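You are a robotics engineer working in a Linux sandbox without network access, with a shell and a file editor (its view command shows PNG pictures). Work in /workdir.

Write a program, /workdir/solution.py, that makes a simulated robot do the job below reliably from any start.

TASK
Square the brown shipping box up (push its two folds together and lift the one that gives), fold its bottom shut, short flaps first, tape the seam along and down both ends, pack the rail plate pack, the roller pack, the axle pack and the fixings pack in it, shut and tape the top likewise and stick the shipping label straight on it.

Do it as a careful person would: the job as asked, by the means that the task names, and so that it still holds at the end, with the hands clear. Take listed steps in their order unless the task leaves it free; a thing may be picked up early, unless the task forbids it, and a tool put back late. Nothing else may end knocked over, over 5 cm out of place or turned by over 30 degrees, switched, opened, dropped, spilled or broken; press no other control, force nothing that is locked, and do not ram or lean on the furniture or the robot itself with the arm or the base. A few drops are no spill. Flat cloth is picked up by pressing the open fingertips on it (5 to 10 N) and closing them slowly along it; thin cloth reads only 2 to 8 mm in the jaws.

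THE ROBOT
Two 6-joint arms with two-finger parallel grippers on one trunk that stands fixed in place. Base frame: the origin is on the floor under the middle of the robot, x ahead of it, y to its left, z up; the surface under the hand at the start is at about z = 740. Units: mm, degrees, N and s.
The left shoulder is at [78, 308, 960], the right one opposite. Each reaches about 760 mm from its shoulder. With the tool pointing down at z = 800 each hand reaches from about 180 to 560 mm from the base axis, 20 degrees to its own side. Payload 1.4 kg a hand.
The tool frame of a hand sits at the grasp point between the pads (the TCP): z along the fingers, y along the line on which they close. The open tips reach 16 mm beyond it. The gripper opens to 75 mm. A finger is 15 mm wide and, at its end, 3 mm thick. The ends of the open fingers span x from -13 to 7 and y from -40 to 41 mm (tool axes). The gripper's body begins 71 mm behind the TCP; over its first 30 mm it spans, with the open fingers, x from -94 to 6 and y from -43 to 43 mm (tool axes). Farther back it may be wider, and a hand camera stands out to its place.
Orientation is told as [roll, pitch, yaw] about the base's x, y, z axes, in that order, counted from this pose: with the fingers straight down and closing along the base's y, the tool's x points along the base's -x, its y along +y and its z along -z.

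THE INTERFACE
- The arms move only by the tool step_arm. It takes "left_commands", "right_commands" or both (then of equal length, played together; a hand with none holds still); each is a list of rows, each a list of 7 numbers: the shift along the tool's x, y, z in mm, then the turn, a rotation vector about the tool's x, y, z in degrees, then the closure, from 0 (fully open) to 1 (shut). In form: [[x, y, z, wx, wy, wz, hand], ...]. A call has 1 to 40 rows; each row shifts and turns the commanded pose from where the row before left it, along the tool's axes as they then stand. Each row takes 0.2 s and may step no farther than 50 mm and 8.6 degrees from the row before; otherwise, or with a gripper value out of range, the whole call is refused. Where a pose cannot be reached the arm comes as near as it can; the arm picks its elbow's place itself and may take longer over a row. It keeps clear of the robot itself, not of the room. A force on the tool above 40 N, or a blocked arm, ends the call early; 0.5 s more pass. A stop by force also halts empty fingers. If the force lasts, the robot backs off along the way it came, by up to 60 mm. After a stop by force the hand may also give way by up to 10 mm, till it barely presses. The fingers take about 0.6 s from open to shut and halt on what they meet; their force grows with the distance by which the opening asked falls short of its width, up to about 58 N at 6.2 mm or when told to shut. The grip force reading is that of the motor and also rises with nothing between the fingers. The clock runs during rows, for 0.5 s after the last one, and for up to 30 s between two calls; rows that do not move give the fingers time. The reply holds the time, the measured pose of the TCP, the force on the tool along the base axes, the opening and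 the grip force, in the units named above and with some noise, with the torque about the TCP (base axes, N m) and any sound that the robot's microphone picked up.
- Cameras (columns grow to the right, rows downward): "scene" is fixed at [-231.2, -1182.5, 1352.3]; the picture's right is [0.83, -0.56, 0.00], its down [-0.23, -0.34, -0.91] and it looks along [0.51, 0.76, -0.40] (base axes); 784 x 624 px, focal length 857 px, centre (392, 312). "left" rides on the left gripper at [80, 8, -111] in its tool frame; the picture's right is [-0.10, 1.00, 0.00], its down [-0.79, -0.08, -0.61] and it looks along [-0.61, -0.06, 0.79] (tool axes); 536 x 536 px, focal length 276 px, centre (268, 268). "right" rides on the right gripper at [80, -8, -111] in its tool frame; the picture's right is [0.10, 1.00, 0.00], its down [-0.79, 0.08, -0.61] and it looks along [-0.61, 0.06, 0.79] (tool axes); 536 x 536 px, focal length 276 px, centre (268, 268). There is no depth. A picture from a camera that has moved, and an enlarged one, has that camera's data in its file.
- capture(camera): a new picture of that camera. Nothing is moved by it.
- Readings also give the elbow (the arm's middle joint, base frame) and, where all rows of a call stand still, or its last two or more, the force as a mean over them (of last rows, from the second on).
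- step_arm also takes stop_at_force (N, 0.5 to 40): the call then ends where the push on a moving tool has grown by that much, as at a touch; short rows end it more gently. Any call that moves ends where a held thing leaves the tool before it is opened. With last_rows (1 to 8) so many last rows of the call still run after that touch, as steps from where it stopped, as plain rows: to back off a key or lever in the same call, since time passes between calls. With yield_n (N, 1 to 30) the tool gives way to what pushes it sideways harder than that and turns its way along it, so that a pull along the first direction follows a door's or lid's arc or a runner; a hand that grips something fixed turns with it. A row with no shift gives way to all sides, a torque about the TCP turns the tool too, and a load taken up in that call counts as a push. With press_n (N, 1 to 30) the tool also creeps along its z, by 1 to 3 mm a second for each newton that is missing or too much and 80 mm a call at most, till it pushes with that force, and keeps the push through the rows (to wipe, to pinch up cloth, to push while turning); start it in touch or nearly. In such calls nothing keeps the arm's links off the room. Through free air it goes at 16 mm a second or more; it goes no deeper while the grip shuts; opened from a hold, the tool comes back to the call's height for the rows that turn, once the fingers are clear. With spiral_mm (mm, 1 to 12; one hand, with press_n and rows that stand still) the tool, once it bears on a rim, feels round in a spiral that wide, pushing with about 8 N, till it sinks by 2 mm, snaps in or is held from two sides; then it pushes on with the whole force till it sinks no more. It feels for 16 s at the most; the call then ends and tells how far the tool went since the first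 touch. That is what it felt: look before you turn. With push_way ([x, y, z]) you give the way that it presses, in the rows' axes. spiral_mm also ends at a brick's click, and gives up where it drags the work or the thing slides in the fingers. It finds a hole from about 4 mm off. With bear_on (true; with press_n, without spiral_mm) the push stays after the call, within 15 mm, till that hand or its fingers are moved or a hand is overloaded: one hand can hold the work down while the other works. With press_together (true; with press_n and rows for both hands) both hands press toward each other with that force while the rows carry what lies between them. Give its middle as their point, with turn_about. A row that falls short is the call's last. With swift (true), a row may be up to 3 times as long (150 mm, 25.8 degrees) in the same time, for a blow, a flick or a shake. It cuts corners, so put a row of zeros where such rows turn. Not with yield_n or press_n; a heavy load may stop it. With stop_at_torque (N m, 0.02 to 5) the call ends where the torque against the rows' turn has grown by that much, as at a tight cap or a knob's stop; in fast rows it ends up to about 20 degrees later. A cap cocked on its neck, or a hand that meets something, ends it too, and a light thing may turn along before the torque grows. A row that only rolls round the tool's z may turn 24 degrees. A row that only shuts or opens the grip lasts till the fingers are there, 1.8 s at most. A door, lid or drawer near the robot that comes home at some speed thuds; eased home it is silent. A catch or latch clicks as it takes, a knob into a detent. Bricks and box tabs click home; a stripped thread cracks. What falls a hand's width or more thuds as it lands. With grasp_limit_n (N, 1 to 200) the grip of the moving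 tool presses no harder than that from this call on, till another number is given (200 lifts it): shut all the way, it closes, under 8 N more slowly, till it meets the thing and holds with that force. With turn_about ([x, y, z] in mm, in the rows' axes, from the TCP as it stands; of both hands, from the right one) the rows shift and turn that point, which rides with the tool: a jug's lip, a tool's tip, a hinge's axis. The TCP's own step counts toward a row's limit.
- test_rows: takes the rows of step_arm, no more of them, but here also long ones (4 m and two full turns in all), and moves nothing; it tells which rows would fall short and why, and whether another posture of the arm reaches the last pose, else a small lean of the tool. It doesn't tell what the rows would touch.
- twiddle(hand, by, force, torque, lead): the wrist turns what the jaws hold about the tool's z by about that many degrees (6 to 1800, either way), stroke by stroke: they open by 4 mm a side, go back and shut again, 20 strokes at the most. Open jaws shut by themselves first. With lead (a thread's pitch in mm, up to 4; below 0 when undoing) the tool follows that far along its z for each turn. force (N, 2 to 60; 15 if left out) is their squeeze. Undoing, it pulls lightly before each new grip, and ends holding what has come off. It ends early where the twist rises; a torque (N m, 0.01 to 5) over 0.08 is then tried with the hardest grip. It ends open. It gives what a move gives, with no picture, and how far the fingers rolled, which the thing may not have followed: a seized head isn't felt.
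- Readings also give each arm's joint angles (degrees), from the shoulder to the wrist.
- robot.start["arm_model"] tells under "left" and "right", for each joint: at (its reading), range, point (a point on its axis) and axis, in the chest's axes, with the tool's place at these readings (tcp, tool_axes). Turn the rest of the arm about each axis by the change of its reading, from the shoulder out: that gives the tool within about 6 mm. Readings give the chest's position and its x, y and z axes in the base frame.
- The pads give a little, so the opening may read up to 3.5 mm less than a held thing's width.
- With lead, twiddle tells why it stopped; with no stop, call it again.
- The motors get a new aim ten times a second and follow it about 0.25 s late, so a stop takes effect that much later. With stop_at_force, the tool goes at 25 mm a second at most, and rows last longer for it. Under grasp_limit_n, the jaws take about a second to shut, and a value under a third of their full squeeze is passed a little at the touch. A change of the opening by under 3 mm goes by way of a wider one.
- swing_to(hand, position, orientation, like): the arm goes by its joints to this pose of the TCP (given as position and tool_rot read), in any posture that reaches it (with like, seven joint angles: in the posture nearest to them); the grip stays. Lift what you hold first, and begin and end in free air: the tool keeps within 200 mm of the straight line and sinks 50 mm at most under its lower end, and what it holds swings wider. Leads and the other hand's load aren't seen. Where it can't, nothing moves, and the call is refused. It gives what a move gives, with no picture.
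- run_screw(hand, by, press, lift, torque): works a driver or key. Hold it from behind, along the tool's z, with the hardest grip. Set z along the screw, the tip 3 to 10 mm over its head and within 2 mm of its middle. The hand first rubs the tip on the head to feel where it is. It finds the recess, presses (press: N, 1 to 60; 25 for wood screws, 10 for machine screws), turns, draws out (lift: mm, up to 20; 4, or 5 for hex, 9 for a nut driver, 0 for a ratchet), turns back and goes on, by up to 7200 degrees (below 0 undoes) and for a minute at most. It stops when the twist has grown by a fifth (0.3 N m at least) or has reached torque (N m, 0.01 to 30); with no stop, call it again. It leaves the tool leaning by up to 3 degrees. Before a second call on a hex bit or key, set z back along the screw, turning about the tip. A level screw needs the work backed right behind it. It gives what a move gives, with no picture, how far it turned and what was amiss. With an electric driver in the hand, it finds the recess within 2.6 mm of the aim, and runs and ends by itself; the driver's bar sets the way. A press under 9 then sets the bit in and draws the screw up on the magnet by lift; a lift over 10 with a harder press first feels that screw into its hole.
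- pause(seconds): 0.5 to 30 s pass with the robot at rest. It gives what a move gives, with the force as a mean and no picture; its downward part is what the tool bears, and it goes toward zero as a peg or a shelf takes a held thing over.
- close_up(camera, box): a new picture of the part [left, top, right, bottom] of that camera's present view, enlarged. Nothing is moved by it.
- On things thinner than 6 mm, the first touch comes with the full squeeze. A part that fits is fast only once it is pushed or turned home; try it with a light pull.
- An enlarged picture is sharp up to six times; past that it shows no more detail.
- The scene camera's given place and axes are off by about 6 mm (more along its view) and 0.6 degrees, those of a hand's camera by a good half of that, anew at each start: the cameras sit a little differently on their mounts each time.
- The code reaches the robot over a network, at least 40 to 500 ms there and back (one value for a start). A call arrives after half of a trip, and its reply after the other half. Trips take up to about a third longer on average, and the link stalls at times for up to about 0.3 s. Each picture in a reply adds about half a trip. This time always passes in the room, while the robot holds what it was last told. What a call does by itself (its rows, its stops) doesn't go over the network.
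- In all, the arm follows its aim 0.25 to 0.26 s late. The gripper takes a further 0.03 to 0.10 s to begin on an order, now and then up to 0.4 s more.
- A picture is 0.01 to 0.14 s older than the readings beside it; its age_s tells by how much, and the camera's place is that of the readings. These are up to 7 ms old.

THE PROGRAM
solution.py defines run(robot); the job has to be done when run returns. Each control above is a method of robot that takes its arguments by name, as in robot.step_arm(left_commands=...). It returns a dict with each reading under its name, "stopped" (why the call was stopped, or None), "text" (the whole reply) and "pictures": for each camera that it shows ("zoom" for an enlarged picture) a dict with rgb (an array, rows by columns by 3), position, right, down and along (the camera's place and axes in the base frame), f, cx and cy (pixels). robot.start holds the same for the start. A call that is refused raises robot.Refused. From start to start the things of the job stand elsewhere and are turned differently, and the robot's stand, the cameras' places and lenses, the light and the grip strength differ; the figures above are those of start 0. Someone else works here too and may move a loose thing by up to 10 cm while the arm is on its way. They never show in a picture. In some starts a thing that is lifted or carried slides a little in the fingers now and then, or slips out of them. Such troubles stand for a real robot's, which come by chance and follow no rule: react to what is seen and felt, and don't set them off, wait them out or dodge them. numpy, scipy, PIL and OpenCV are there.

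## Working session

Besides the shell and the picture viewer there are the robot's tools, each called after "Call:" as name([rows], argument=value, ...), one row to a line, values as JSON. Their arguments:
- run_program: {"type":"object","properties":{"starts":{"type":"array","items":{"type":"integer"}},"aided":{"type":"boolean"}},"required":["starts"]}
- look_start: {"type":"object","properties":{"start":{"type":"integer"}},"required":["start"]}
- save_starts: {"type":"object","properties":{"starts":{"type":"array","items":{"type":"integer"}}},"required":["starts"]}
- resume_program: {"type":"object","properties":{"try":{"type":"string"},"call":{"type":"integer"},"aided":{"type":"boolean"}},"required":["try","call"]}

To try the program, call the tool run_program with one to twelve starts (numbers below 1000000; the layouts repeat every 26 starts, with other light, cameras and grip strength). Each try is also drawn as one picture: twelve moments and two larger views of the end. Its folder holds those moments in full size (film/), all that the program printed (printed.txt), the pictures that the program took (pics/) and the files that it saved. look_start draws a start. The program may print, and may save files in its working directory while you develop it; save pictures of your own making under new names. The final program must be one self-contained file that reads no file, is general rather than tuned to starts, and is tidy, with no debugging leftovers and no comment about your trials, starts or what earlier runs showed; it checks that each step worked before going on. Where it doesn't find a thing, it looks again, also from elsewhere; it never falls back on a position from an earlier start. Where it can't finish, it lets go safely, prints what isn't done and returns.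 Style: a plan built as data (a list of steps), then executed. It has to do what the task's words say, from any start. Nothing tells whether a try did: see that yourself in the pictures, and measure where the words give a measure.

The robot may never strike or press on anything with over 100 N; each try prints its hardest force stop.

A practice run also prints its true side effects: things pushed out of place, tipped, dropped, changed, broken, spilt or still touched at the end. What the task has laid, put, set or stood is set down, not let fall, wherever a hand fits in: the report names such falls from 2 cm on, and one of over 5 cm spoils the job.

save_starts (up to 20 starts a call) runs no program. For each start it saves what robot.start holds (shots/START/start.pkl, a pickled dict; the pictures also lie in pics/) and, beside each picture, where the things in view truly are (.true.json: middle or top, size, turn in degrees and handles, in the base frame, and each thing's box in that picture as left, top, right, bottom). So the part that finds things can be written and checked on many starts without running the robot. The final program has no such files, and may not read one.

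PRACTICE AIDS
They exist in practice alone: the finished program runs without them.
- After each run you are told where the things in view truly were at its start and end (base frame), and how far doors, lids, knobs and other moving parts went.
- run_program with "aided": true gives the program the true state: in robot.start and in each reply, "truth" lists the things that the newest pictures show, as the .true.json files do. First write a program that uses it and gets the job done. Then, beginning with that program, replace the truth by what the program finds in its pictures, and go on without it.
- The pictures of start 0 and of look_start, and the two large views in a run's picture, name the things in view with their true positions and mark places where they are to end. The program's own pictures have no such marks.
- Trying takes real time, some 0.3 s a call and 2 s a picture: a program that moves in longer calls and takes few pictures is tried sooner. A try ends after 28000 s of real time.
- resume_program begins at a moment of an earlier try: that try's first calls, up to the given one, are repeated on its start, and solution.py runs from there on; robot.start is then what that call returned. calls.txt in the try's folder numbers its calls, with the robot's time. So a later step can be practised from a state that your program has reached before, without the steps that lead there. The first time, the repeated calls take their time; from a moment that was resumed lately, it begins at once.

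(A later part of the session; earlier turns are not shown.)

Call:
run_program(starts=[80,82,85,87,88,89,91,92,119,94,95,96], aided=true)

```text
start 80: the program ran to its end; ended at 1111 s after 568 calls; force stops 0; side effects: none; picture: runs/070_start80/film.png
truly, at the start (base frame, mm): brown shipping box middle [428.0, -150.0, 742.0], turned -75.0 degrees; rail plate pack middle [421.0, 72.0, 754.0], turned 174.0 degrees; brown shipping box inside top [385.0, -162.0, 828.0], turned -75.0 degrees; roller pack middle [397.0, 161.0, 755.0], turned 19.0 degrees; axle pack middle [502.0, 164.0, 751.0], turned 88.0 degrees; fixings pack middle [419.0, 299.0, 757.0], turned 63.0 degrees; shipping label middle [655.0, 160.0, 815.0], turned -70.0 degrees; brown shipping box left bottom flap middle [332.0, -140.0, 749.0], turned to 0.0 degrees (shut 90.0, open 0.0); brown shipping box front bottom flap middle [338.0, -175.0, 742.0], turned to 0.0 degrees (shut 90.0, open 0.0); brown shipping box left wall middle [419.0, -116.0, 749.0], turned to 2.0 degrees (shut 90.0, open 0.0); brown shipping box left top flap middle [506.0, -93.0, 749.0], turned to 0.0 degrees (shut 90.0, open 0.0); brown shipping box front top flap middle [519.0, -126.0, 742.0], turned to 0.0 degrees (shut 90.0, open 0.0); brown shipping box back bottom flap middle [382.0, -339.0, 752.0], turned to 0.0 degrees (shut 90.0, open 0.0); brown shipping box back wall middle [473.0, -314.0, 752.0], turned to 178.0 degrees (shut 90.0, open 0.0); brown shipping box right bottom flap middle [395.0, -372.0, 745.0], turned to -0.0 degrees (shut 90.0, open 0.0); brown shipping box right wall middle [482.0, -348.0, 745.0], turned to 2.0 degrees (shut 90.0, open 0.0)
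truly, at the end (base frame, mm): brown shipping box middle [449.0, -101.0, 792.0], turned -58.0 degrees; shipping label middle [330.0, -164.0, 845.0], turned -149.0 degrees; brown shipping box right top flap middle [417.0, -217.0, 839.0], turned to 90.0 degrees (shut 90.0, open 0.0); brown shipping box back top flap middle [341.0, -174.0, 843.0], turned to 90.1 degrees (shut 90.0, open 0.0); brown shipping box right wall middle [441.0, -253.0, 792.0], turned to 88.2 degrees (shut 90.0, open 0.0); brown shipping box back wall middle [304.0, -197.0, 792.0], turned to 91.8 degrees (shut 90.0, open 0.0); red tape gun middle [515.0, -556.0, 769.0], turned -9.0 degrees; brown shipping box front top flap middle [412.0, -124.0, 843.0], turned to 90.2 degrees (shut 90.0, open 0.0); brown shipping box left top flap middle [336.0, -81.0, 836.0], turned to 93.8 degrees (shut 90.0, open 0.0); brown shipping box left wall middle [313.0, -45.0, 792.0], turned to 88.2 degrees (shut 90.0, open 0.0)
truly, parts that move: brown shipping box left bottom flap turns from 90 (shut) to 0 (open) degrees: 0 at the start, 0 to 152.6 on the way, 89.7 at the end; brown shipping box front bottom flap turns from 90 (shut) to 0 (open) degrees: 0 at the start, 0 to 90.4 on the way, 90 at the end; brown shipping box left wall turns from 90 (shut) to 0 (open) degrees: 2 at the start, 2 to 134 on the way, 88.2 at the end; brown shipping box left top flap turns from 90 (shut) to 0 (open) degrees: 0 at the start, 0 to 154.2 on the way, 93.8 at the end; brown shipping box front top flap turns from 90 (shut) to 0 (open) degrees: 0 at the start, -2.9 to 90.4 on the way, 90.2 at the end; brown shipping box back bottom flap turns from 90 (shut) to 0 (open) degrees: 0 at the start, 0 to 90.4 on the way, 90 at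 the end; brown shipping box back wall turns from 90 (shut) to 0 (open) degrees: 178 at the start, 46 to 178 on the way, 91.8 at the end; brown shipping box right bottom flap turns from 90 (shut) to 0 (open) degrees: -0 at the start, -0 to 153.7 on the way, 89.7 at the end

start 82: the program ran to its end; ended at 1272 s after 671 calls; force stops 1, the hardest at 40 N; side effects: none; picture: runs/070_start82/film.png
truly, at the start (base frame, mm): rail plate pack middle [355.0, 59.0, 754.0], turned 6.0 degrees; brown shipping box inside top [297.0, -120.0, 828.0], turned -86.0 degrees; roller pack middle [234.0, 142.0, 755.0], turned 167.0 degrees; axle pack middle [237.0, 275.0, 751.0], turned -145.0 degrees; fixings pack middle [346.0, 243.0, 757.0], turned 150.0 degrees; shipping label middle [496.0, 199.0, 815.0], turned -91.0 degrees; brown shipping box left wall middle [339.0, -82.0, 749.0], turned to 2.0 degrees (shut 90.0, open 0.0); brown shipping box left bottom flap middle [250.0, -88.0, 749.0], turned to 0.0 degrees (shut 90.0, open 0.0); brown shipping box front bottom flap middle [248.0, -123.0, 742.0], turned to 0.0 degrees (shut 90.0, open 0.0); brown shipping box left top flap middle [429.0, -76.0, 749.0], turned to 0.0 degrees (shut 90.0, open 0.0); brown shipping box front top flap middle [435.0, -111.0, 742.0], turned to 0.0 degrees (shut 90.0, open 0.0); brown shipping box back wall middle [352.0, -287.0, 752.0], turned to 178.0 degrees (shut 90.0, open 0.0); brown shipping box back bottom flap middle [258.0, -292.0, 752.0], turned to 0.0 degrees (shut 90.0, open 0.0); brown shipping box back top flap middle [446.0, -281.0, 752.0], turned to 0.0 degrees (shut 90.0, open 0.0); leaflet middle [635.0, -168.0, 873.0], turned -95.0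 degrees; label feeder middle [522.0, 198.0, 777.0], turned -91.0 degrees
truly, at the end (base frame, mm): brown shipping box middle [319.0, -218.0, 876.0], turned -62.0 degrees; rail plate pack middle [371.0, 418.0, 754.0], turned 21.0 degrees; brown shipping box inside top [396.0, -178.0, 921.0], turned -62.0 degrees; roller pack middle [387.0, 349.0, 755.0], turned -172.0 degrees; axle pack middle [237.0, 275.0, 751.0], turned -145.0 degrees; fixings pack middle [346.0, 243.0, 757.0], turned 150.0 degrees; shipping label middle [496.0, 199.0, 815.0], turned -91.0 degrees; brown shipping box right bottom flap middle [436.0, -250.0, 922.0], turned to 91.9 degrees (shut 90.0, open 0.0); brown shipping box front bottom flap middle [358.0, -198.0, 927.0], turned to 90.3 degrees (shut 90.0, open 0.0); brown shipping box right wall middle [454.0, -289.0, 876.0], turned to 87.7 degrees (shut 90.0, open 0.0); brown shipping box back bottom flap middle [438.0, -164.0, 927.0], turned to 90.1 degrees (shut 90.0, open 0.0); brown shipping box left bottom flap middle [360.0, -112.0, 921.0], turned to 93.3 degrees (shut 90.0, open 0.0); brown shipping box right top flap middle [454.0, -289.0, 787.0], turned to 0.0 degrees (shut 90.0, open 0.0); red tape gun middle [430.0, -542.0, 769.0], turned 22.0 degrees; label feeder middle [522.0, 198.0, 777.0], turned -91.0 degrees; brown shipping box front top flap middle [319.0, -219.0, 783.0], turned to -0.3 degrees (shut 90.0, open 0.0)
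truly, parts that move: brown shipping box left wall turns from 90 (shut) to 0 (open) degrees: 2 at the start, 2 to 132.8 on the way, 87.7 at the end; brown shipping box left bottom flap turns from 90 (shut) to 0 (open) degrees: 0 at the start, 0 to 153.8 on the way, 93.3 at the end; brown shipping box front bottom flap turns from 90 (shut) to 0 (open) degrees: 0 at the start, 0 to 90.4 on the way, 90.3 at the end; brown shipping box left top flap turns from 90 (shut) to 0 (open) degrees: 0 at the start, 0 to 0 on the way, -0 at the end; brown shipping box front top flap turns from 90 (shut) to 0 (open) degrees: 0 at the start, -5.7 to 0.7 on the way, -0.3 at the end; brown shipping box back wall turns from 90 (shut) to 0 (open) degrees: 178 at the start, 47.2 to 178 on the way, 92.3 at the end; brown shipping box back bottom flap turns from 90 (shut) to 0 (open) degrees: 0 at the start, 0 to 90.3 on the way, 90.1 at the end; brown shipping box back top flap turns from 90 (shut) to 0 (open) degrees: 0 at the start, -0.1 to 9.8 on the way, 0.9 at the end

start 85: the program ran to its end; ended at 205 s after 104 calls; force stops 0; side effects: order is still touched; order left is still touched; order back is still touched; picture: runs/070_start85/film.png
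truly, at the start (base frame, mm): rail plate pack middle [393.0, 31.0, 754.0], turned 88.0 degrees; brown shipping box inside top [322.0, -236.0, 828.0], turned -69.0 degrees; roller pack middle [429.0, 211.0, 755.0], turned -3.0 degrees; axle pack middle [494.0, -21.0, 751.0], turned 89.0 degrees; fixings pack middle [303.0, 26.0, 757.0], turned 63.0 degrees; shipping label middle [566.0, 98.0, 815.0], turned -91.0 degrees; brown shipping box left bottom flap middle [268.0, -219.0, 749.0], turned to 0.0 degrees (shut 90.0, open 0.0); brown shipping box front bottom flap middle [276.0, -253.0, 742.0], turned to 0.0 degrees (shut 90.0, open 0.0); brown shipping box left wall middle [352.0, -187.0, 749.0], turned to 2.0 degrees (shut 90.0, open 0.0); brown shipping box left top flap middle [436.0, -156.0, 749.0], turned to 0.0 degrees (shut 90.0, open 0.0); brown shipping box front top flap middle [452.0, -187.0, 742.0], turned to 0.0 degrees (shut 90.0, open 0.0); brown shipping box back bottom flap middle [336.0, -412.0, 752.0], turned to 0.0 degrees (shut 90.0, open 0.0); brown shipping box back wall middle [424.0, -379.0, 752.0], turned to 178.0 degrees (shut 90.0, open 0.0); brown shipping box right bottom flap middle [352.0, -444.0, 745.0], turned to -0.0 degrees (shut 90.0, open 0.0); brown shipping box back top flap middle [512.0, -346.0, 752.0], turned to 0.0 degrees (shut 90.0, open 0.0); brown shipping box right top flap middle [520.0, -380.0, 745.0], turned to -0.0 degrees (shut 90.0, open 0.0)
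truly, at the end (base frame, mm): brown shipping box middle [366.0, -217.0, 742.0], turned -70.0 degrees; rail plate pack middle [390.0, 341.0, 754.0], turned -174.0 degrees; brown shipping box inside top [324.0, -233.0, 829.0], turned -70.0 degrees; roller pack middle [429.0, 211.0, 755.0], turned -3.0 degrees; axle pack middle [350.0, 254.0, 751.0], turned 170.0 degrees; fixings pack middle [515.0, 353.0, 757.0], turned -174.0 degrees; shipping label middle [566.0, 98.0, 815.0], turned -91.0 degrees; brown shipping box left wall middle [351.0, -177.0, 780.0], turned to 23.9 degrees (shut 90.0, open 0.0); brown shipping box right wall middle [435.0, -403.0, 776.0], turned to 23.9 degrees (shut 90.0, open 0.0); brown shipping box right bottom flap middle [351.0, -435.0, 776.0], turned to -0.0 degrees (shut 90.0, open 0.0); brown shipping box left bottom flap middle [267.0, -208.0, 780.0], turned to 0.0 degrees (shut 90.0, open 0.0); red tape gun middle [414.0, -623.0, 769.0], turned 33.0 degrees; brown shipping box back wall middle [420.0, -363.0, 815.0], turned to 156.1 degrees (shut 90.0, open 0.0); brown shipping box back bottom flap middle [332.0, -396.0, 815.0], turned to 0.0 degrees (shut 90.0, open 0.0); brown shipping box front bottom flap middle [278.0, -250.0, 742.0], turned to 0.0 degrees (shut 90.0, open 0.0); brown shipping box left top flap middle [435.0, -146.0, 780.0], turned to 0.0 degrees (shut 90.0, open 0.0)
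truly, parts that move: brown shipping box left bottom flap turns from 90 (shut) to 0 (open) degrees: 0 at the start, 0 to 0 on the way, 0 at the end; brown shipping box front bottom flap turns from 90 (shut) to 0 (open) degrees: 0 at the start, 0 to 0 on the way, 0 at the end; brown shipping box left wall turns from 90 (shut) to 0 (open) degrees: 2 at the start, 2 to 23.9 on the way, 23.9 at the end; brown shipping box left top flap turns from 90 (shut) to 0 (open) degrees: 0 at the start, 0 to 0 on the way, 0 at the end; brown shipping box front top flap turns from 90 (shut) to 0 (open) degrees: 0 at the start, 0 to 0 on the way, 0 at the end; brown shipping box back bottom flap turns from 90 (shut) to 0 (open) degrees: 0 at the start, 0 to 0 on the way, 0 at the end; brown shipping box back wall turns from 90 (shut) to 0 (open) degrees: 178 at the start, 156.1 to 178 on the way, 156.1 at the end; brown shipping box right bottom flap turns from 90 (shut) to 0 (open) degrees: -0 at the start, -0 to -0 on the way, -0 at the end

start 87: the program ran to its end; ended at 1264 s after 653 calls; force stops 0; side effects: none; picture: runs/070_start87/film.png
truly, at the start (base frame, mm): rail plate pack middle [460.0, -20.0, 754.0], turned -4.0 degrees; brown shipping box inside top [393.0, -196.0, 828.0], turned -100.0 degrees; roller pack middle [585.0, 134.0, 755.0], turned -162.0 degrees; axle pack middle [452.0, 89.0, 751.0], turned 93.0 degrees; fixings pack middle [461.0, 212.0, 757.0], turned 152.0 degrees; shipping label middle [619.0, -20.0, 815.0], turned -58.0 degrees; brown shipping box left bottom flap middle [354.0, -154.0, 749.0], turned to 0.0 degrees (shut 90.0, open 0.0); brown shipping box front bottom flap middle [344.0, -188.0, 742.0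], turned to 0.0 degrees (shut 90.0, open 0.0); brown shipping box left wall middle [443.0, -169.0, 749.0], turned to 2.0 degrees (shut 90.0, open 0.0); brown shipping box back bottom flap middle [316.0, -355.0, 752.0], turned to 0.0 degrees (shut 90.0, open 0.0); brown shipping box right bottom flap middle [314.0, -391.0, 745.0], turned to -0.0 degrees (shut 90.0, open 0.0); brown shipping box back wall middle [408.0, -371.0, 752.0], turned to 178.0 degrees (shut 90.0, open 0.0); brown shipping box left top flap middle [531.0, -184.0, 749.0], turned to 0.0 degrees (shut 90.0, open 0.0); brown shipping box front top flap middle [529.0, -219.0, 742.0], turned to 0.0 degrees (shut 90.0, open 0.0); brown shipping box right wall middle [402.0, -406.0, 745.0], turned to 2.0 degrees (shut 90.0, open 0.0); brown shipping box back top flap middle [501.0, -387.0, 752.0], turned to 0.0 degrees (shut 90.0, open 0.0)
truly, at the end (base frame, mm): brown shipping box middle [416.0, -237.0, 792.0], turned -63.0 degrees; shipping label middle [292.0, -291.0, 845.0], turned -153.0 degrees; brown shipping box right top flap middle [375.0, -349.0, 839.0], turned to 90.0 degrees (shut 90.0, open 0.0); brown shipping box back top flap middle [303.0, -301.0, 843.0], turned to 90.1 degrees (shut 90.0, open 0.0); brown shipping box front top flap middle [378.0, -256.0, 843.0], turned to 90.2 degrees (shut 90.0, open 0.0); brown shipping box right wall middle [396.0, -387.0, 792.0], turned to 88.2 degrees (shut 90.0, open 0.0); brown shipping box back wall middle [264.0, -321.0, 792.0], turned to 91.8 degrees (shut 90.0, open 0.0); brown shipping box left top flap middle [305.0, -208.0, 837.0], turned to 93.3 degrees (shut 90.0, open 0.0); brown shipping box back bottom flap middle [303.0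, -301.0, 742.0], turned to 90.0 degrees (shut 90.0, open 0.0); brown shipping box left wall middle [284.0, -170.0, 792.0], turned to 88.2 degrees (shut 90.0, open 0.0); red tape gun middle [513.0, -577.0, 769.0], turned -7.0 degrees
truly, parts that move: brown shipping box left bottom flap turns from 90 (shut) to 0 (open) degrees: 0 at the start, 0 to 153.3 on the way, 89.7 at the end; brown shipping box front bottom flap turns from 90 (shut) to 0 (open) degrees: 0 at the start, -1.5 to 90.4 on the way, 90 at the end; brown shipping box left wall turns from 90 (shut) to 0 (open) degrees: 2 at the start, 2 to 133.7 on the way, 88.2 at the end; brown shipping box back bottom flap turns from 90 (shut) to 0 (open) degrees: 0 at the start, -1.5 to 90.4 on the way, 90 at the end; brown shipping box right bottom flap turns from 90 (shut) to 0 (open) degrees: -0 at the start, -0 to 153.7 on the way, 89.7 at the end; brown shipping box back wall turns from 90 (shut) to 0 (open) degrees: 178 at the start, 46.3 to 178 on the way, 91.8 at the end; brown shipping box left top flap turns from 90 (shut) to 0 (open) degrees: 0 at the start, 0 to 153.5 on the way, 93.3 at the end; brown shipping box front top flap turns from 90 (shut) to 0 (open) degrees: 0 at the start, -3 to 90.4 on the way, 90.2 at the end

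start 88: the program ran to its end; ended at 1158 s after 547 calls; force stops 0; side effects: none; picture: runs/070_start88/film.png
truly, at the start (base frame, mm): brown shipping box middle [447.0, -71.0, 742.0], turned -100.0 degrees; rail plate pack middle [502.0, 234.0, 754.0], turned -9.0 degrees; brown shipping box inside top [403.0, -64.0, 828.0], turned -100.0 degrees; roller pack middle [292.0, 145.0, 755.0], turned 153.0 degrees; axle pack middle [253.0, 15.0, 751.0], turned -91.0 degrees; fixings pack middle [340.0, 296.0, 757.0], turned -12.0 degrees; shipping label middle [570.0, 120.0, 815.0], turned -90.0 degrees; brown shipping box front bottom flap middle [355.0, -55.0, 742.0], turned to 0.0 degrees (shut 90.0, open 0.0); brown shipping box back bottom flap middle [326.0, -223.0, 752.0], turned to 0.0 degrees (shut 90.0, open 0.0); brown shipping box left bottom flap middle [365.0, -21.0, 749.0], turned to 0.0 degrees (shut 90.0, open 0.0); brown shipping box right bottom flap middle [324.0, -258.0, 745.0], turned to -0.0 degrees (shut 90.0, open 0.0); brown shipping box back wall middle [419.0, -239.0, 752.0], turned to 178.0 degrees (shut 90.0, open 0.0); brown shipping box left wall middle [453.0, -36.0, 749.0], turned to 2.0 degrees (shut 90.0, open 0.0); brown shipping box front top flap middle [540.0, -87.0, 742.0], turned to 0.0 degrees (shut 90.0, open 0.0); brown shipping box left top flap middle [542.0, -51.0, 749.0], turned to 0.0 degrees (shut 90.0, open 0.0); brown shipping box back top flap middle [511.0, -254.0, 752.0], turned to 0.0 degrees (shut 90.0, open 0.0)
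truly, at the end (base frame, mm): brown shipping box middle [453.0, -99.0, 792.0], turned -59.0 degrees; shipping label middle [336.0, -160.0, 845.0], turned -150.0 degrees; brown shipping box right top flap middle [419.0, -214.0, 839.0], turned to 90.0 degrees (shut 90.0, open 0.0); brown shipping box back top flap middle [343.0, -170.0, 843.0], turned to 90.1 degrees (shut 90.0, open 0.0); red tape gun middle [420.0, -539.0, 769.0], turned 11.0 degrees; brown shipping box right wall middle [442.0, -250.0, 792.0], turned to 88.2 degrees (shut 90.0, open 0.0); brown shipping box back wall middle [306.0, -192.0, 792.0], turned to 91.8 degrees (shut 90.0, open 0.0); brown shipping box front top flap middle [416.0, -121.0, 843.0], turned to 90.2 degrees (shut 90.0, open 0.0); brown shipping box left top flap middle [340.0, -77.0, 837.0], turned to 93.3 degrees (shut 90.0, open 0.0); label feeder middle [596.0, 120.0, 777.0], turned -90.0 degrees; brown shipping box left wall middle [317.0, -41.0, 792.0], turned to 88.2 degrees (shut 90.0, open 0.0); brown shipping box back bottom flap middle [343.0, -170.0, 742.0], turned to 90.0 degrees (shut 90.0, open 0.0)
truly, parts that move: brown shipping box front bottom flap turns from 90 (shut) to 0 (open) degrees: 0 at the start, -1.5 to 90.4 on the way, 90 at the end; brown shipping box back bottom flap turns from 90 (shut) to 0 (open) degrees: 0 at the start, -1.5 to 90.3 on the way, 90 at the end; brown shipping box left bottom flap turns from 90 (shut) to 0 (open) degrees: 0 at the start, 0 to 152.8 on the way, 89.7 at the end; brown shipping box right bottom flap turns from 90 (shut) to 0 (open) degrees: -0 at the start, -0 to 150.4 on the way, 89.7 at the end; brown shipping box back wall turns from 90 (shut) to 0 (open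) degrees: 178 at the start, 45.9 to 178 on the way, 91.8 at the end; brown shipping box left wall turns from 90 (shut) to 0 (open) degrees: 2 at the start, 2 to 134.1 on the way, 88.2 at the end; brown shipping box front top flap turns from 90 (shut) to 0 (open) degrees: 0 at the start, -3.3 to 90.4 on the way, 90.2 at the end; brown shipping box left top flap turns from 90 (shut) to 0 (open) degrees: 0 at the start, 0 to 153.4 on the way, 93.3 at the end

start 89: the program ran to its end; ended at 1303 s after 691 calls; force stops 0; side effects: none; picture: runs/070_start89/film.png
truly, at the start (base frame, mm): brown shipping box middle [517.0, -124.0, 742.0], turned -94.0 degrees; rail plate pack middle [622.0, 241.0, 754.0], turned 12.0 degrees; brown shipping box inside top [472.0, -122.0, 828.0], turned -94.0 degrees; roller pack middle [427.0, 121.0, 755.0], turned -127.0 degrees; axle pack middle [571.0, 65.0, 751.0], turned 122.0 degrees; fixings pack middle [465.0, 229.0, 757.0], turned 130.0 degrees; shipping label middle [728.0, 0.0, 815.0], turned -64.0 degrees; brown shipping box front bottom flap middle [423.0, -119.0, 742.0], turned to 0.0 degrees (shut 90.0, open 0.0); brown shipping box left bottom flap middle [429.0, -84.0, 749.0], turned to 0.0 degrees (shut 90.0, open 0.0); brown shipping box back bottom flap middle [413.0, -288.0, 752.0], turned to 0.0 degrees (shut 90.0, open 0.0); brown shipping box right bottom flap middle [414.0, -323.0, 745.0], turned to -0.0 degrees (shut 90.0, open 0.0); brown shipping box left wall middle [519.0, -89.0, 749.0], turned to 2.0 degrees (shut 90.0, open 0.0); brown shipping box back wall middle [506.0, -294.0, 752.0], turned to 178.0 degrees (shut 90.0, open 0.0); brown shipping box right wall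 middle [504.0, -329.0, 745.0], turned to 2.0 degrees (shut 90.0, open 0.0); brown shipping box left top flap middle [609.0, -95.0, 749.0], turned to 0.0 degrees (shut 90.0, open 0.0); brown shipping box front top flap middle [610.0, -130.0, 742.0], turned to 0.0 degrees (shut 90.0, open 0.0)
truly, at the end (base frame, mm): brown shipping box middle [514.0, -178.0, 792.0], turned -65.0 degrees; shipping label middle [386.0, -235.0, 845.0], turned -155.0 degrees; brown shipping box right top flap middle [469.0, -289.0, 839.0], turned to 89.9 degrees (shut 90.0, open 0.0); brown shipping box back top flap middle [398.0, -238.0, 843.0], turned to 90.0 degrees (shut 90.0, open 0.0); brown shipping box back wall middle [359.0, -256.0, 792.0], turned to 91.8 degrees (shut 90.0, open 0.0); brown shipping box right wall middle [489.0, -328.0, 792.0], turned to 88.2 degrees (shut 90.0, open 0.0); brown shipping box front top flap middle [475.0, -196.0, 843.0], turned to 90.1 degrees (shut 90.0, open 0.0); brown shipping box left top flap middle [404.0, -145.0, 837.0], turned to 92.9 degrees (shut 90.0, open 0.0)
truly, parts that move: brown shipping box front bottom flap turns from 90 (shut) to 0 (open) degrees: 0 at the start, -1.5 to 90.4 on the way, 90 at the end; brown shipping box left bottom flap turns from 90 (shut) to 0 (open) degrees: 0 at the start, 0 to 153.4 on the way, 89.7 at the end; brown shipping box back bottom flap turns from 90 (shut) to 0 (open) degrees: 0 at the start, -1.5 to 90.4 on the way, 90 at the end; brown shipping box right bottom flap turns from 90 (shut) to 0 (open) degrees: -0 at the start, -0 to 154.2 on the way, 89.7 at the end; brown shipping box left wall turns from 90 (shut) to 0 (open) degrees: 2 at the start, 2 to 135 on the way, 88.2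 at the end; brown shipping box back wall turns from 90 (shut) to 0 (open) degrees: 178 at the start, 45 to 178 on the way, 91.8 at the end; brown shipping box right wall turns from 90 (shut) to 0 (open) degrees: 2 at the start, 2 to 135 on the way, 88.2 at the end; brown shipping box left top flap turns from 90 (shut) to 0 (open) degrees: 0 at the start, 0 to 152.8 on the way, 92.9 at the end

start 91: the program ran to its end; ended at 1136 s after 508 calls; force stops 0; side effects: none; picture: runs/070_start91/film.png
truly, at the start (base frame, mm): brown shipping box middle [482.0, -98.0, 742.0], turned -105.0 degrees; rail plate pack middle [492.0, 109.0, 754.0], turned -1.0 degrees; brown shipping box inside top [439.0, -86.0, 828.0], turned -105.0 degrees; roller pack middle [410.0, 210.0, 755.0], turned -82.0 degrees; axle pack middle [549.0, 333.0, 751.0], turned 0.0 degrees; fixings pack middle [445.0, 373.0, 757.0], turned 117.0 degrees; shipping label middle [688.0, 111.0, 815.0], turned -94.0 degrees; brown shipping box front bottom flap middle [391.0, -73.0, 742.0], turned to 0.0 degrees (shut 90.0, open 0.0); brown shipping box back bottom flap middle [347.0, -237.0, 752.0], turned to 0.0 degrees (shut 90.0, open 0.0); brown shipping box left bottom flap middle [404.0, -40.0, 749.0], turned to 0.0 degrees (shut 90.0, open 0.0); brown shipping box right bottom flap middle [341.0, -272.0, 745.0], turned to -0.0 degrees (shut 90.0, open 0.0); brown shipping box left wall middle [491.0, -64.0, 749.0], turned to 2.0 degrees (shut 90.0, open 0.0); brown shipping box back wall middle [437.0, -262.0, 752.0], turned to 178.0 degrees (shut 90.0, open 0.0); brown shipping box front top flap middle [572.0, -122.0, 742.0], turned to 0.0 degrees (shut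 90.0, open 0.0); brown shipping box left top flap middle [578.0, -88.0, 749.0], turned to 0.0 degrees (shut 90.0, open 0.0); brown shipping box back top flap middle [528.0, -286.0, 752.0], turned to 0.0 degrees (shut 90.0, open 0.0)
truly, at the end (base frame, mm): brown shipping box middle [471.0, -106.0, 792.0], turned -60.0 degrees; shipping label middle [353.0, -171.0, 845.0], turned -150.0 degrees; brown shipping box right top flap middle [436.0, -220.0, 839.0], turned to 89.9 degrees (shut 90.0, open 0.0); brown shipping box back top flap middle [361.0, -176.0, 843.0], turned to 90.2 degrees (shut 90.0, open 0.0); brown shipping box right wall middle [459.0, -257.0, 792.0], turned to 88.2 degrees (shut 90.0, open 0.0); brown shipping box back wall middle [324.0, -198.0, 792.0], turned to 91.8 degrees (shut 90.0, open 0.0); brown shipping box front top flap middle [434.0, -127.0, 843.0], turned to 90.2 degrees (shut 90.0, open 0.0); brown shipping box left top flap middle [359.0, -83.0, 837.0], turned to 93.0 degrees (shut 90.0, open 0.0); brown shipping box left wall middle [336.0, -46.0, 792.0], turned to 88.2 degrees (shut 90.0, open 0.0); brown shipping box back bottom flap middle [361.0, -176.0, 742.0], turned to 90.0 degrees (shut 90.0, open 0.0)
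truly, parts that move: brown shipping box front bottom flap turns from 90 (shut) to 0 (open) degrees: 0 at the start, 0 to 90.3 on the way, 90 at the end; brown shipping box back bottom flap turns from 90 (shut) to 0 (open) degrees: 0 at the start, 0 to 90.4 on the way, 90 at the end; brown shipping box left bottom flap turns from 90 (shut) to 0 (open) degrees: 0 at the start, 0 to 152.6 on the way, 89.7 at the end; brown shipping box right bottom flap turns from 90 (shut) to 0 (open) degrees: -0 at the start, -0 to 151.7 on the way, 89.7 at the end; brown shipping box left wall turns from 90 (shut) to 0 (open) degrees: 2 at the start, 2 to 135 on the way, 88.2 at the end; brown shipping box back wall turns from 90 (shut) to 0 (open) degrees: 178 at the start, 45 to 178 on the way, 91.8 at the end; brown shipping box front top flap turns from 90 (shut) to 0 (open) degrees: 0 at the start, -2.1 to 90.3 on the way, 90.2 at the end; brown shipping box left top flap turns from 90 (shut) to 0 (open) degrees: 0 at the start, 0 to 152.9 on the way, 93 at the end

start 92: the program ran to its end; ended at 1086 s after 558 calls; force stops 0; side effects: none; picture: runs/070_start92/film.png
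truly, at the start (base frame, mm): rail plate pack middle [437.0, -3.0, 754.0], turned -173.0 degrees; brown shipping box inside top [450.0, -165.0, 828.0], turned -90.0 degrees; roller pack middle [385.0, 73.0, 755.0], turned -167.0 degrees; axle pack middle [592.0, 191.0, 751.0], turned -78.0 degrees; fixings pack middle [385.0, 225.0, 757.0], turned 149.0 degrees; shipping label middle [670.0, 70.0, 815.0], turned -90.0 degrees; brown shipping box left bottom flap middle [405.0, -130.0, 749.0], turned to 0.0 degrees (shut 90.0, open 0.0); brown shipping box front bottom flap middle [401.0, -165.0, 742.0], turned to 0.0 degrees (shut 90.0, open 0.0); brown shipping box back bottom flap middle [401.0, -335.0, 752.0], turned to 0.0 degrees (shut 90.0, open 0.0); brown shipping box left wall middle [495.0, -130.0, 749.0], turned to 2.0 degrees (shut 90.0, open 0.0); brown shipping box right bottom flap middle [405.0, -370.0, 745.0], turned to -0.0 degrees (shut 90.0, open 0.0); brown shipping box back wall middle [495.0, -335.0, 752.0], turned to 178.0 degrees (shut 90.0, open 0.0); brown shipping box right wall middle [495.0, -370.0, 745.0], turned to 2.0 degrees (shut 90.0, open 0.0); brown shipping box left top flap middle [585.0, -130.0, 749.0], turned to 0.0 degrees (shut 90.0, open 0.0); brown shipping box front top flap middle [589.0, -165.0, 742.0], turned to 0.0 degrees (shut 90.0, open 0.0); brown shipping box back top flap middle [589.0, -335.0, 752.0], turned to 0.0 degrees (shut 90.0, open 0.0)
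truly, at the end (base frame, mm): brown shipping box middle [472.0, -108.0, 792.0], turned -60.0 degrees; shipping label middle [350.0, -173.0, 845.0], turned -151.0 degrees; brown shipping box right top flap middle [436.0, -222.0, 839.0], turned to 90.0 degrees (shut 90.0, open 0.0); brown shipping box back top flap middle [361.0, -178.0, 843.0], turned to 90.1 degrees (shut 90.0, open 0.0); brown shipping box right wall middle [459.0, -259.0, 792.0], turned to 88.2 degrees (shut 90.0, open 0.0); brown shipping box back wall middle [324.0, -199.0, 792.0], turned to 91.8 degrees (shut 90.0, open 0.0); brown shipping box front top flap middle [434.0, -130.0, 843.0], turned to 90.3 degrees (shut 90.0, open 0.0); brown shipping box left top flap middle [359.0, -85.0, 837.0], turned to 93.1 degrees (shut 90.0, open 0.0); red tape gun middle [525.0, -586.0, 769.0], turned 11.0 degrees; brown shipping box back bottom flap middle [361.0, -178.0, 742.0], turned to 90.0 degrees (shut 90.0, open 0.0); brown shipping box left wall middle [336.0, -48.0, 792.0], turned to 88.2 degrees (shut 90.0, open 0.0)
truly, parts that move: brown shipping box left bottom flap turns from 90 (shut) to 0 (open) degrees: 0 at the start, 0 to 153.5 on the way, 89.7 at the end; brown shipping box front bottom flap turns from 90 (shut) to 0 (open) degrees: 0 at the start, -1.5 to 90.4 on the way, 90 at the end; brown shipping box back bottom flap turns from 90 (shut) to 0 (open) degrees: 0 at the start, -1.5 to 90.5 on the way, 90 at the end; brown shipping box left wall turns from 90 (shut) to 0 (open) degrees: 2 at the start, 2 to 134 on the way, 88.2 at the end; brown shipping box right bottom flap turns from 90 (shut) to 0 (open) degrees: -0 at the start, -0 to 153.9 on the way, 89.7 at the end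; brown shipping box back wall turns from 90 (shut) to 0 (open) degrees: 178 at the start, 46 to 178 on the way, 91.8 at the end; brown shipping box right wall turns from 90 (shut) to 0 (open) degrees: 2 at the start, 2 to 134 on the way, 88.2 at the end; brown shipping box left top flap turns from 90 (shut) to 0 (open) degrees: 0 at the start, 0 to 153.1 on the way, 93.1 at the end

start 119: the program ran to its end; ended at 1176 s after 569 calls; force stops 0; side effects: none; picture: runs/070_start119/film.png
truly, at the start (base frame, mm): brown shipping box middle [522.0, -90.0, 742.0], turned -96.0 degrees; rail plate pack middle [569.0, 78.0, 754.0], turned 4.0 degrees; brown shipping box inside top [478.0, -85.0, 828.0], turned -96.0 degrees; roller pack middle [471.0, 159.0, 755.0], turned -2.0 degrees; axle pack middle [487.0, 263.0, 751.0], turned 147.0 degrees; fixings pack middle [581.0, 176.0, 757.0], turned 175.0 degrees; shipping label middle [743.0, 169.0, 815.0], turned -89.0 degrees; brown shipping box front bottom flap middle [429.0, -79.0, 742.0], turned to 0.0 degrees (shut 90.0, open 0.0); brown shipping box left bottom flap middle [437.0, -45.0, 749.0], turned to 0.0 degrees (shut 90.0, open 0.0); brown shipping box back bottom flap middle [410.0, -248.0, 752.0], turned to 0.0 degrees (shut 90.0, open 0.0); brown shipping box right bottom flap middle [410.0, -283.0, 745.0], turned to -0.0 degrees (shut 90.0, open 0.0); brown shipping box left wall middle [526.0, -55.0, 749.0], turned to 2.0 degrees (shut 90.0, open 0.0); brown shipping box back wall middle [503.0, -258.0, 752.0], turned to 178.0 degrees (shut 90.0, open 0.0); brown shipping box right wall middle [499.0, -294.0, 745.0], turned to 2.0 degrees (shut 90.0, open 0.0);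 brown shipping box left top flap middle [616.0, -65.0, 749.0], turned to 0.0 degrees (shut 90.0, open 0.0); brown shipping box front top flap middle [615.0, -100.0, 742.0], turned to 0.0 degrees (shut 90.0, open 0.0)
truly, at the end (base frame, mm): brown shipping box middle [405.0, -190.0, 876.0], turned -59.0 degrees; rail plate pack middle [473.0, 394.0, 754.0], turned 12.0 degrees; brown shipping box inside top [480.0, -145.0, 921.0], turned -59.0 degrees; roller pack middle [555.0, 336.0, 755.0], turned 4.0 degrees; axle pack middle [487.0, 263.0, 751.0], turned 147.0 degrees; fixings pack middle [581.0, 176.0, 757.0], turned 175.0 degrees; shipping label middle [743.0, 169.0, 815.0], turned -89.0 degrees; brown shipping box front bottom flap middle [442.0, -168.0, 927.0], turned to 90.4 degrees (shut 90.0, open 0.0); brown shipping box right bottom flap middle [524.0, -214.0, 921.0], turned to 93.2 degrees (shut 90.0, open 0.0); brown shipping box right wall middle [545.0, -252.0, 876.0], turned to 87.7 degrees (shut 90.0, open 0.0); red tape gun middle [461.0, -500.0, 769.0], turned 41.0 degrees; brown shipping box left wall middle [418.0, -44.0, 876.0], turned to 87.7 degrees (shut 90.0, open 0.0); brown shipping box left bottom flap middle [439.0, -81.0, 920.0], turned to 93.8 degrees (shut 90.0, open 0.0); brown shipping box back bottom flap middle [520.0, -128.0, 927.0], turned to 90.3 degrees (shut 90.0, open 0.0); brown shipping box front top flap middle [405.0, -190.0, 783.0], turned to -0.5 degrees (shut 90.0, open 0.0); brown shipping box right top flap middle [544.0, -252.0, 787.0], turned to 0.0 degrees (shut 90.0, open 0.0)
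truly, parts that move: brown shipping box front bottom flap turns from 90 (shut) to 0 (open) degrees: 0 at the start, 0 to 90.4 on the way, 90.4 at the end; brown shipping box left bottom flap turns from 90 (shut) to 0 (open) degrees: 0 at the start, 0 to 154.6 on the way, 93.8 at the end; brown shipping box back bottom flap turns from 90 (shut) to 0 (open) degrees: 0 at the start, 0 to 90.4 on the way, 90.3 at the end; brown shipping box right bottom flap turns from 90 (shut) to 0 (open) degrees: -0 at the start, -0 to 153.4 on the way, 93.2 at the end; brown shipping box left wall turns from 90 (shut) to 0 (open) degrees: 2 at the start, 2 to 135 on the way, 87.7 at the end; brown shipping box back wall turns from 90 (shut) to 0 (open) degrees: 178 at the start, 45 to 178 on the way, 92.3 at the end; brown shipping box right wall turns from 90 (shut) to 0 (open) degrees: 2 at the start, 2 to 135 on the way, 87.7 at the end; brown shipping box left top flap turns from 90 (shut) to 0 (open) degrees: 0 at the start, 0 to 0 on the way, 0 at the end

start 94: the program ran to its end; ended at 1954 s after 968 calls; force stops 0; side effects: none; picture: runs/070_start94/film.png
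truly, at the start (base frame, mm): rail plate pack middle [424.0, -34.0, 754.0], turned -174.0 degrees; brown shipping box inside top [377.0, -229.0, 828.0], turned -76.0 degrees; roller pack middle [506.0, 88.0, 755.0], turned -36.0 degrees; axle pack middle [391.0, 187.0, 751.0], turned 179.0 degrees; fixings pack middle [651.0, 176.0, 757.0], turned 95.0 degrees; shipping label middle [669.0, -29.0, 815.0], turned -125.0 degrees; brown shipping box left bottom flap middle [324.0, -206.0, 749.0], turned to 0.0 degrees (shut 90.0, open 0.0); brown shipping box front bottom flap middle [329.0, -241.0, 742.0], turned to 0.0 degrees (shut 90.0, open 0.0); brown shipping box left wall middle [412.0, -185.0, 749.0], turned to 2.0 degrees (shut 90.0, open 0.0); brown shipping box left top flap middle [499.0, -163.0, 749.0], turned to 0.0 degrees (shut 90.0, open 0.0); brown shipping box front top flap middle [511.0, -196.0, 742.0], turned to 0.0 degrees (shut 90.0, open 0.0); brown shipping box back bottom flap middle [370.0, -406.0, 752.0], turned to 0.0 degrees (shut 90.0, open 0.0); brown shipping box back wall middle [461.0, -384.0, 752.0], turned to 178.0 degrees (shut 90.0, open 0.0); brown shipping box right bottom flap middle [382.0, -439.0, 745.0], turned to -0.0 degrees (shut 90.0, open 0.0); brown shipping box right wall middle [470.0, -418.0, 745.0], turned to 2.0 degrees (shut 90.0, open 0.0); brown shipping box back top flap middle [552.0, -361.0, 752.0], turned to 0.0 degrees (shut 90.0, open 0.0)
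truly, at the end (base frame, mm): brown shipping box middle [478.0, -103.0, 792.0], turned -60.0 degrees; shipping label middle [359.0, -166.0, 845.0], turned -150.0 degrees; brown shipping box right top flap middle [442.0, -217.0, 839.0], turned to 89.9 degrees (shut 90.0, open 0.0); brown shipping box back top flap middle [368.0, -173.0, 843.0], turned to 90.2 degrees (shut 90.0, open 0.0); brown shipping box right wall middle [465.0, -254.0, 792.0], turned to 88.2 degrees (shut 90.0, open 0.0); brown shipping box back wall middle [330.0, -194.0, 792.0], turned to 91.8 degrees (shut 90.0, open 0.0); brown shipping box front top flap middle [441.0, -125.0, 843.0], turned to 90.2 degrees (shut 90.0, open 0.0); brown shipping box left top flap middle [366.0, -80.0, 836.0], turned to 93.5 degrees (shut 90.0, open 0.0); brown shipping box left wall middle [344.0, -43.0, 792.0], turned to 88.2 degrees (shut 90.0, open 0.0); brown shipping box back bottom flap middle [368.0, -173.0, 742.0], turned to 90.0 degrees (shut 90.0, open 0.0)
truly, parts that move: brown shipping box left bottom flap turns from 90 (shut) to 0 (open) degrees: 0 at the start, 0 to 152.9 on the way, 89.7 at the end; brown shipping box front bottom flap turns from 90 (shut) to 0 (open) degrees: 0 at the start, 0 to 90.3 on the way, 90 at the end; brown shipping box left wall turns from 90 (shut) to 0 (open) degrees: 2 at the start, 2 to 133.1 on the way, 88.2 at the end; brown shipping box left top flap turns from 90 (shut) to 0 (open) degrees: 0 at the start, 0 to 153.7 on the way, 93.5 at the end; brown shipping box front top flap turns from 90 (shut) to 0 (open) degrees: 0 at the start, -2.2 to 90.4 on the way, 90.2 at the end; brown shipping box back bottom flap turns from 90 (shut) to 0 (open) degrees: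 0 at the start, 0 to 90.4 on the way, 90 at the end; brown shipping box back wall turns from 90 (shut) to 0 (open) degrees: 178 at the start, 46.9 to 178 on the way, 91.8 at the end; brown shipping box right bottom flap turns from 90 (shut) to 0 (open) degrees: -0 at the start, -0 to 152.4 on the way, 89.7 at the end

start 95: the program ran to its end; ended at 1271 s after 600 calls; force stops 0; side effects: none; picture: runs/070_start95/film.png
truly, at the start (base frame, mm): rail plate pack middle [566.0, 79.0, 754.0], turned -166.0 degrees; brown shipping box inside top [454.0, -133.0, 828.0], turned -83.0 degrees; roller pack middle [503.0, 189.0, 755.0], turned -130.0 degrees; axle pack middle [515.0, 297.0, 751.0], turned -52.0 degrees; fixings pack middle [619.0, 277.0, 757.0], turned 107.0 degrees; shipping label middle [726.0, 42.0, 815.0], turned -83.0 degrees; brown shipping box left bottom flap middle [405.0, -103.0, 749.0], turned to 0.0 degrees (shut 90.0, open 0.0); brown shipping box front bottom flap middle [405.0, -138.0, 742.0], turned to 0.0 degrees (shut 90.0, open 0.0); brown shipping box left wall middle [494.0, -93.0, 749.0], turned to 2.0 degrees (shut 90.0, open 0.0); brown shipping box back bottom flap middle [425.0, -307.0, 752.0], turned to 0.0 degrees (shut 90.0, open 0.0); brown shipping box right bottom flap middle [433.0, -342.0, 745.0], turned to -0.0 degrees (shut 90.0, open 0.0); brown shipping box left top flap middle [584.0, -82.0, 749.0], turned to 0.0 degrees (shut 90.0, open 0.0); brown shipping box back wall middle [518.0, -296.0, 752.0], turned to 178.0 degrees (shut 90.0, open 0.0); brown shipping box front top flap middle [592.0, -116.0, 742.0], turned to 0.0 degrees (shut 90.0, open 0.0); brown shipping box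 right wall middle [523.0, -331.0, 745.0], turned to 2.0 degrees (shut 90.0, open 0.0); brown shipping box back top flap middle [612.0, -285.0, 752.0], turned to 0.0 degrees (shut 90.0, open 0.0)
truly, at the end (base frame, mm): brown shipping box middle [521.0, -97.0, 792.0], turned -59.0 degrees; shipping label middle [399.0, -166.0, 845.0], turned -150.0 degrees; brown shipping box right top flap middle [487.0, -212.0, 839.0], turned to 89.9 degrees (shut 90.0, open 0.0); brown shipping box back top flap middle [411.0, -169.0, 843.0], turned to 90.2 degrees (shut 90.0, open 0.0); brown shipping box back wall middle [374.0, -191.0, 792.0], turned to 91.8 degrees (shut 90.0, open 0.0); brown shipping box right wall middle [510.0, -249.0, 792.0], turned to 88.2 degrees (shut 90.0, open 0.0); brown shipping box left wall middle [385.0, -39.0, 792.0], turned to 88.2 degrees (shut 90.0, open 0.0); brown shipping box left top flap middle [408.0, -76.0, 837.0], turned to 92.9 degrees (shut 90.0, open 0.0); brown shipping box front top flap middle [484.0, -120.0, 843.0], turned to 90.2 degrees (shut 90.0, open 0.0)
truly, parts that move: brown shipping box left bottom flap turns from 90 (shut) to 0 (open) degrees: 0 at the start, 0 to 153.5 on the way, 89.7 at the end; brown shipping box front bottom flap turns from 90 (shut) to 0 (open) degrees: 0 at the start, -1.5 to 90.3 on the way, 90 at the end; brown shipping box left wall turns from 90 (shut) to 0 (open) degrees: 2 at the start, 2 to 134.7 on the way, 88.2 at the end; brown shipping box back bottom flap turns from 90 (shut) to 0 (open) degrees: 0 at the start, -1.5 to 90.4 on the way, 90 at the end; brown shipping box right bottom flap turns from 90 (shut) to 0 (open) degrees: -0 at the start, -0 to 152.9 on the way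, 89.7 at the end; brown shipping box left top flap turns from 90 (shut) to 0 (open) degrees: 0 at the start, 0 to 152.8 on the way, 92.9 at the end; brown shipping box back wall turns from 90 (shut) to 0 (open) degrees: 178 at the start, 45.3 to 178 on the way, 91.8 at the end; brown shipping box front top flap turns from 90 (shut) to 0 (open) degrees: 0 at the start, -12.9 to 90.3 on the way, 90.2 at the end

start 96: the program ran to its end; ended at 1280 s after 532 calls; force stops 0; side effects: none; picture: runs/070_start96/film.png
truly, at the start (base frame, mm): brown shipping box middle [345.0, -165.0, 742.0], turned -90.0 degrees; rail plate pack middle [295.0, 25.0, 754.0], turned 0.0 degrees; brown shipping box inside top [300.0, -165.0, 828.0], turned -90.0 degrees; roller pack middle [456.0, 224.0, 755.0], turned 56.0 degrees; axle pack middle [543.0, -68.0, 751.0], turned -125.0 degrees; fixings pack middle [317.0, 204.0, 757.0], turned 149.0 degrees; shipping label middle [520.0, 70.0, 815.0], turned -90.0 degrees; brown shipping box left wall middle [345.0, -130.0, 749.0], turned to 2.0 degrees (shut 90.0, open 0.0); brown shipping box back wall middle [345.0, -335.0, 752.0], turned to 178.0 degrees (shut 90.0, open 0.0); brown shipping box front bottom flap middle [251.0, -165.0, 742.0], turned to 0.0 degrees (shut 90.0, open 0.0); brown shipping box left bottom flap middle [255.0, -130.0, 749.0], turned to 0.0 degrees (shut 90.0, open 0.0); brown shipping box back bottom flap middle [251.0, -335.0, 752.0], turned to 0.0 degrees (shut 90.0, open 0.0); brown shipping box front top flap middle [439.0, -165.0, 742.0], turned to 0.0 degrees (shut 90.0, open 0.0); brown shipping box left top flap middle [435.0, -130.0, 749.0], turned to 0.0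 degrees (shut 90.0, open 0.0); brown shipping box back top flap middle [439.0, -335.0, 752.0], turned to 0.0 degrees (shut 90.0, open 0.0); brown shipping box right wall middle [345.0, -370.0, 745.0], turned to 2.0 degrees (shut 90.0, open 0.0)
truly, at the end (base frame, mm): brown shipping box middle [449.0, -98.0, 792.0], turned -58.0 degrees; shipping label middle [329.0, -164.0, 845.0], turned -149.0 degrees; brown shipping box right top flap middle [418.0, -214.0, 839.0], turned to 89.9 degrees (shut 90.0, open 0.0); brown shipping box back top flap middle [341.0, -172.0, 843.0], turned to 90.1 degrees (shut 90.0, open 0.0); brown shipping box right wall middle [441.0, -250.0, 792.0], turned to 88.2 degrees (shut 90.0, open 0.0); red tape gun middle [369.0, -595.0, 769.0], turned 10.0 degrees; brown shipping box back wall middle [305.0, -194.0, 792.0], turned to 91.8 degrees (shut 90.0, open 0.0); brown shipping box front top flap middle [413.0, -121.0, 843.0], turned to 90.2 degrees (shut 90.0, open 0.0); brown shipping box left top flap middle [336.0, -79.0, 836.0], turned to 94.6 degrees (shut 90.0, open 0.0); label feeder middle [546.0, 70.0, 777.0], turned -90.0 degrees; brown shipping box left wall middle [313.0, -43.0, 792.0], turned to 88.2 degrees (shut 90.0, open 0.0)
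truly, parts that move: brown shipping box left wall turns from 90 (shut) to 0 (open) degrees: 2 at the start, 2 to 132.9 on the way, 88.2 at the end; brown shipping box back wall turns from 90 (shut) to 0 (open) degrees: 178 at the start, 47.1 to 178 on the way, 91.8 at the end; brown shipping box front bottom flap turns from 90 (shut) to 0 (open) degrees: 0 at the start, -1.5 to 90.4 on the way, 90 at the end; brown shipping box left bottom flap turns from 90 (shut) to 0 (open) degrees: 0 at the start, 0 to 152.8 on the way, 89.7 at the end; brown shipping box back bottom flap turns from 90 (shut) to 0 (open) degrees: 0 at the start, -1.5 to 90.4 on the way, 90 at the end; brown shipping box front top flap turns from 90 (shut) to 0 (open) degrees: 0 at the start, 0 to 90.3 on the way, 90.2 at the end; brown shipping box left top flap turns from 90 (shut) to 0 (open) degrees: 0 at the start, 0 to 155.4 on the way, 94.6 at the end; brown shipping box back top flap turns from 90 (shut) to 0 (open) degrees: 0 at the start, 0 to 90.3 on the way, 90.1 at the end
```

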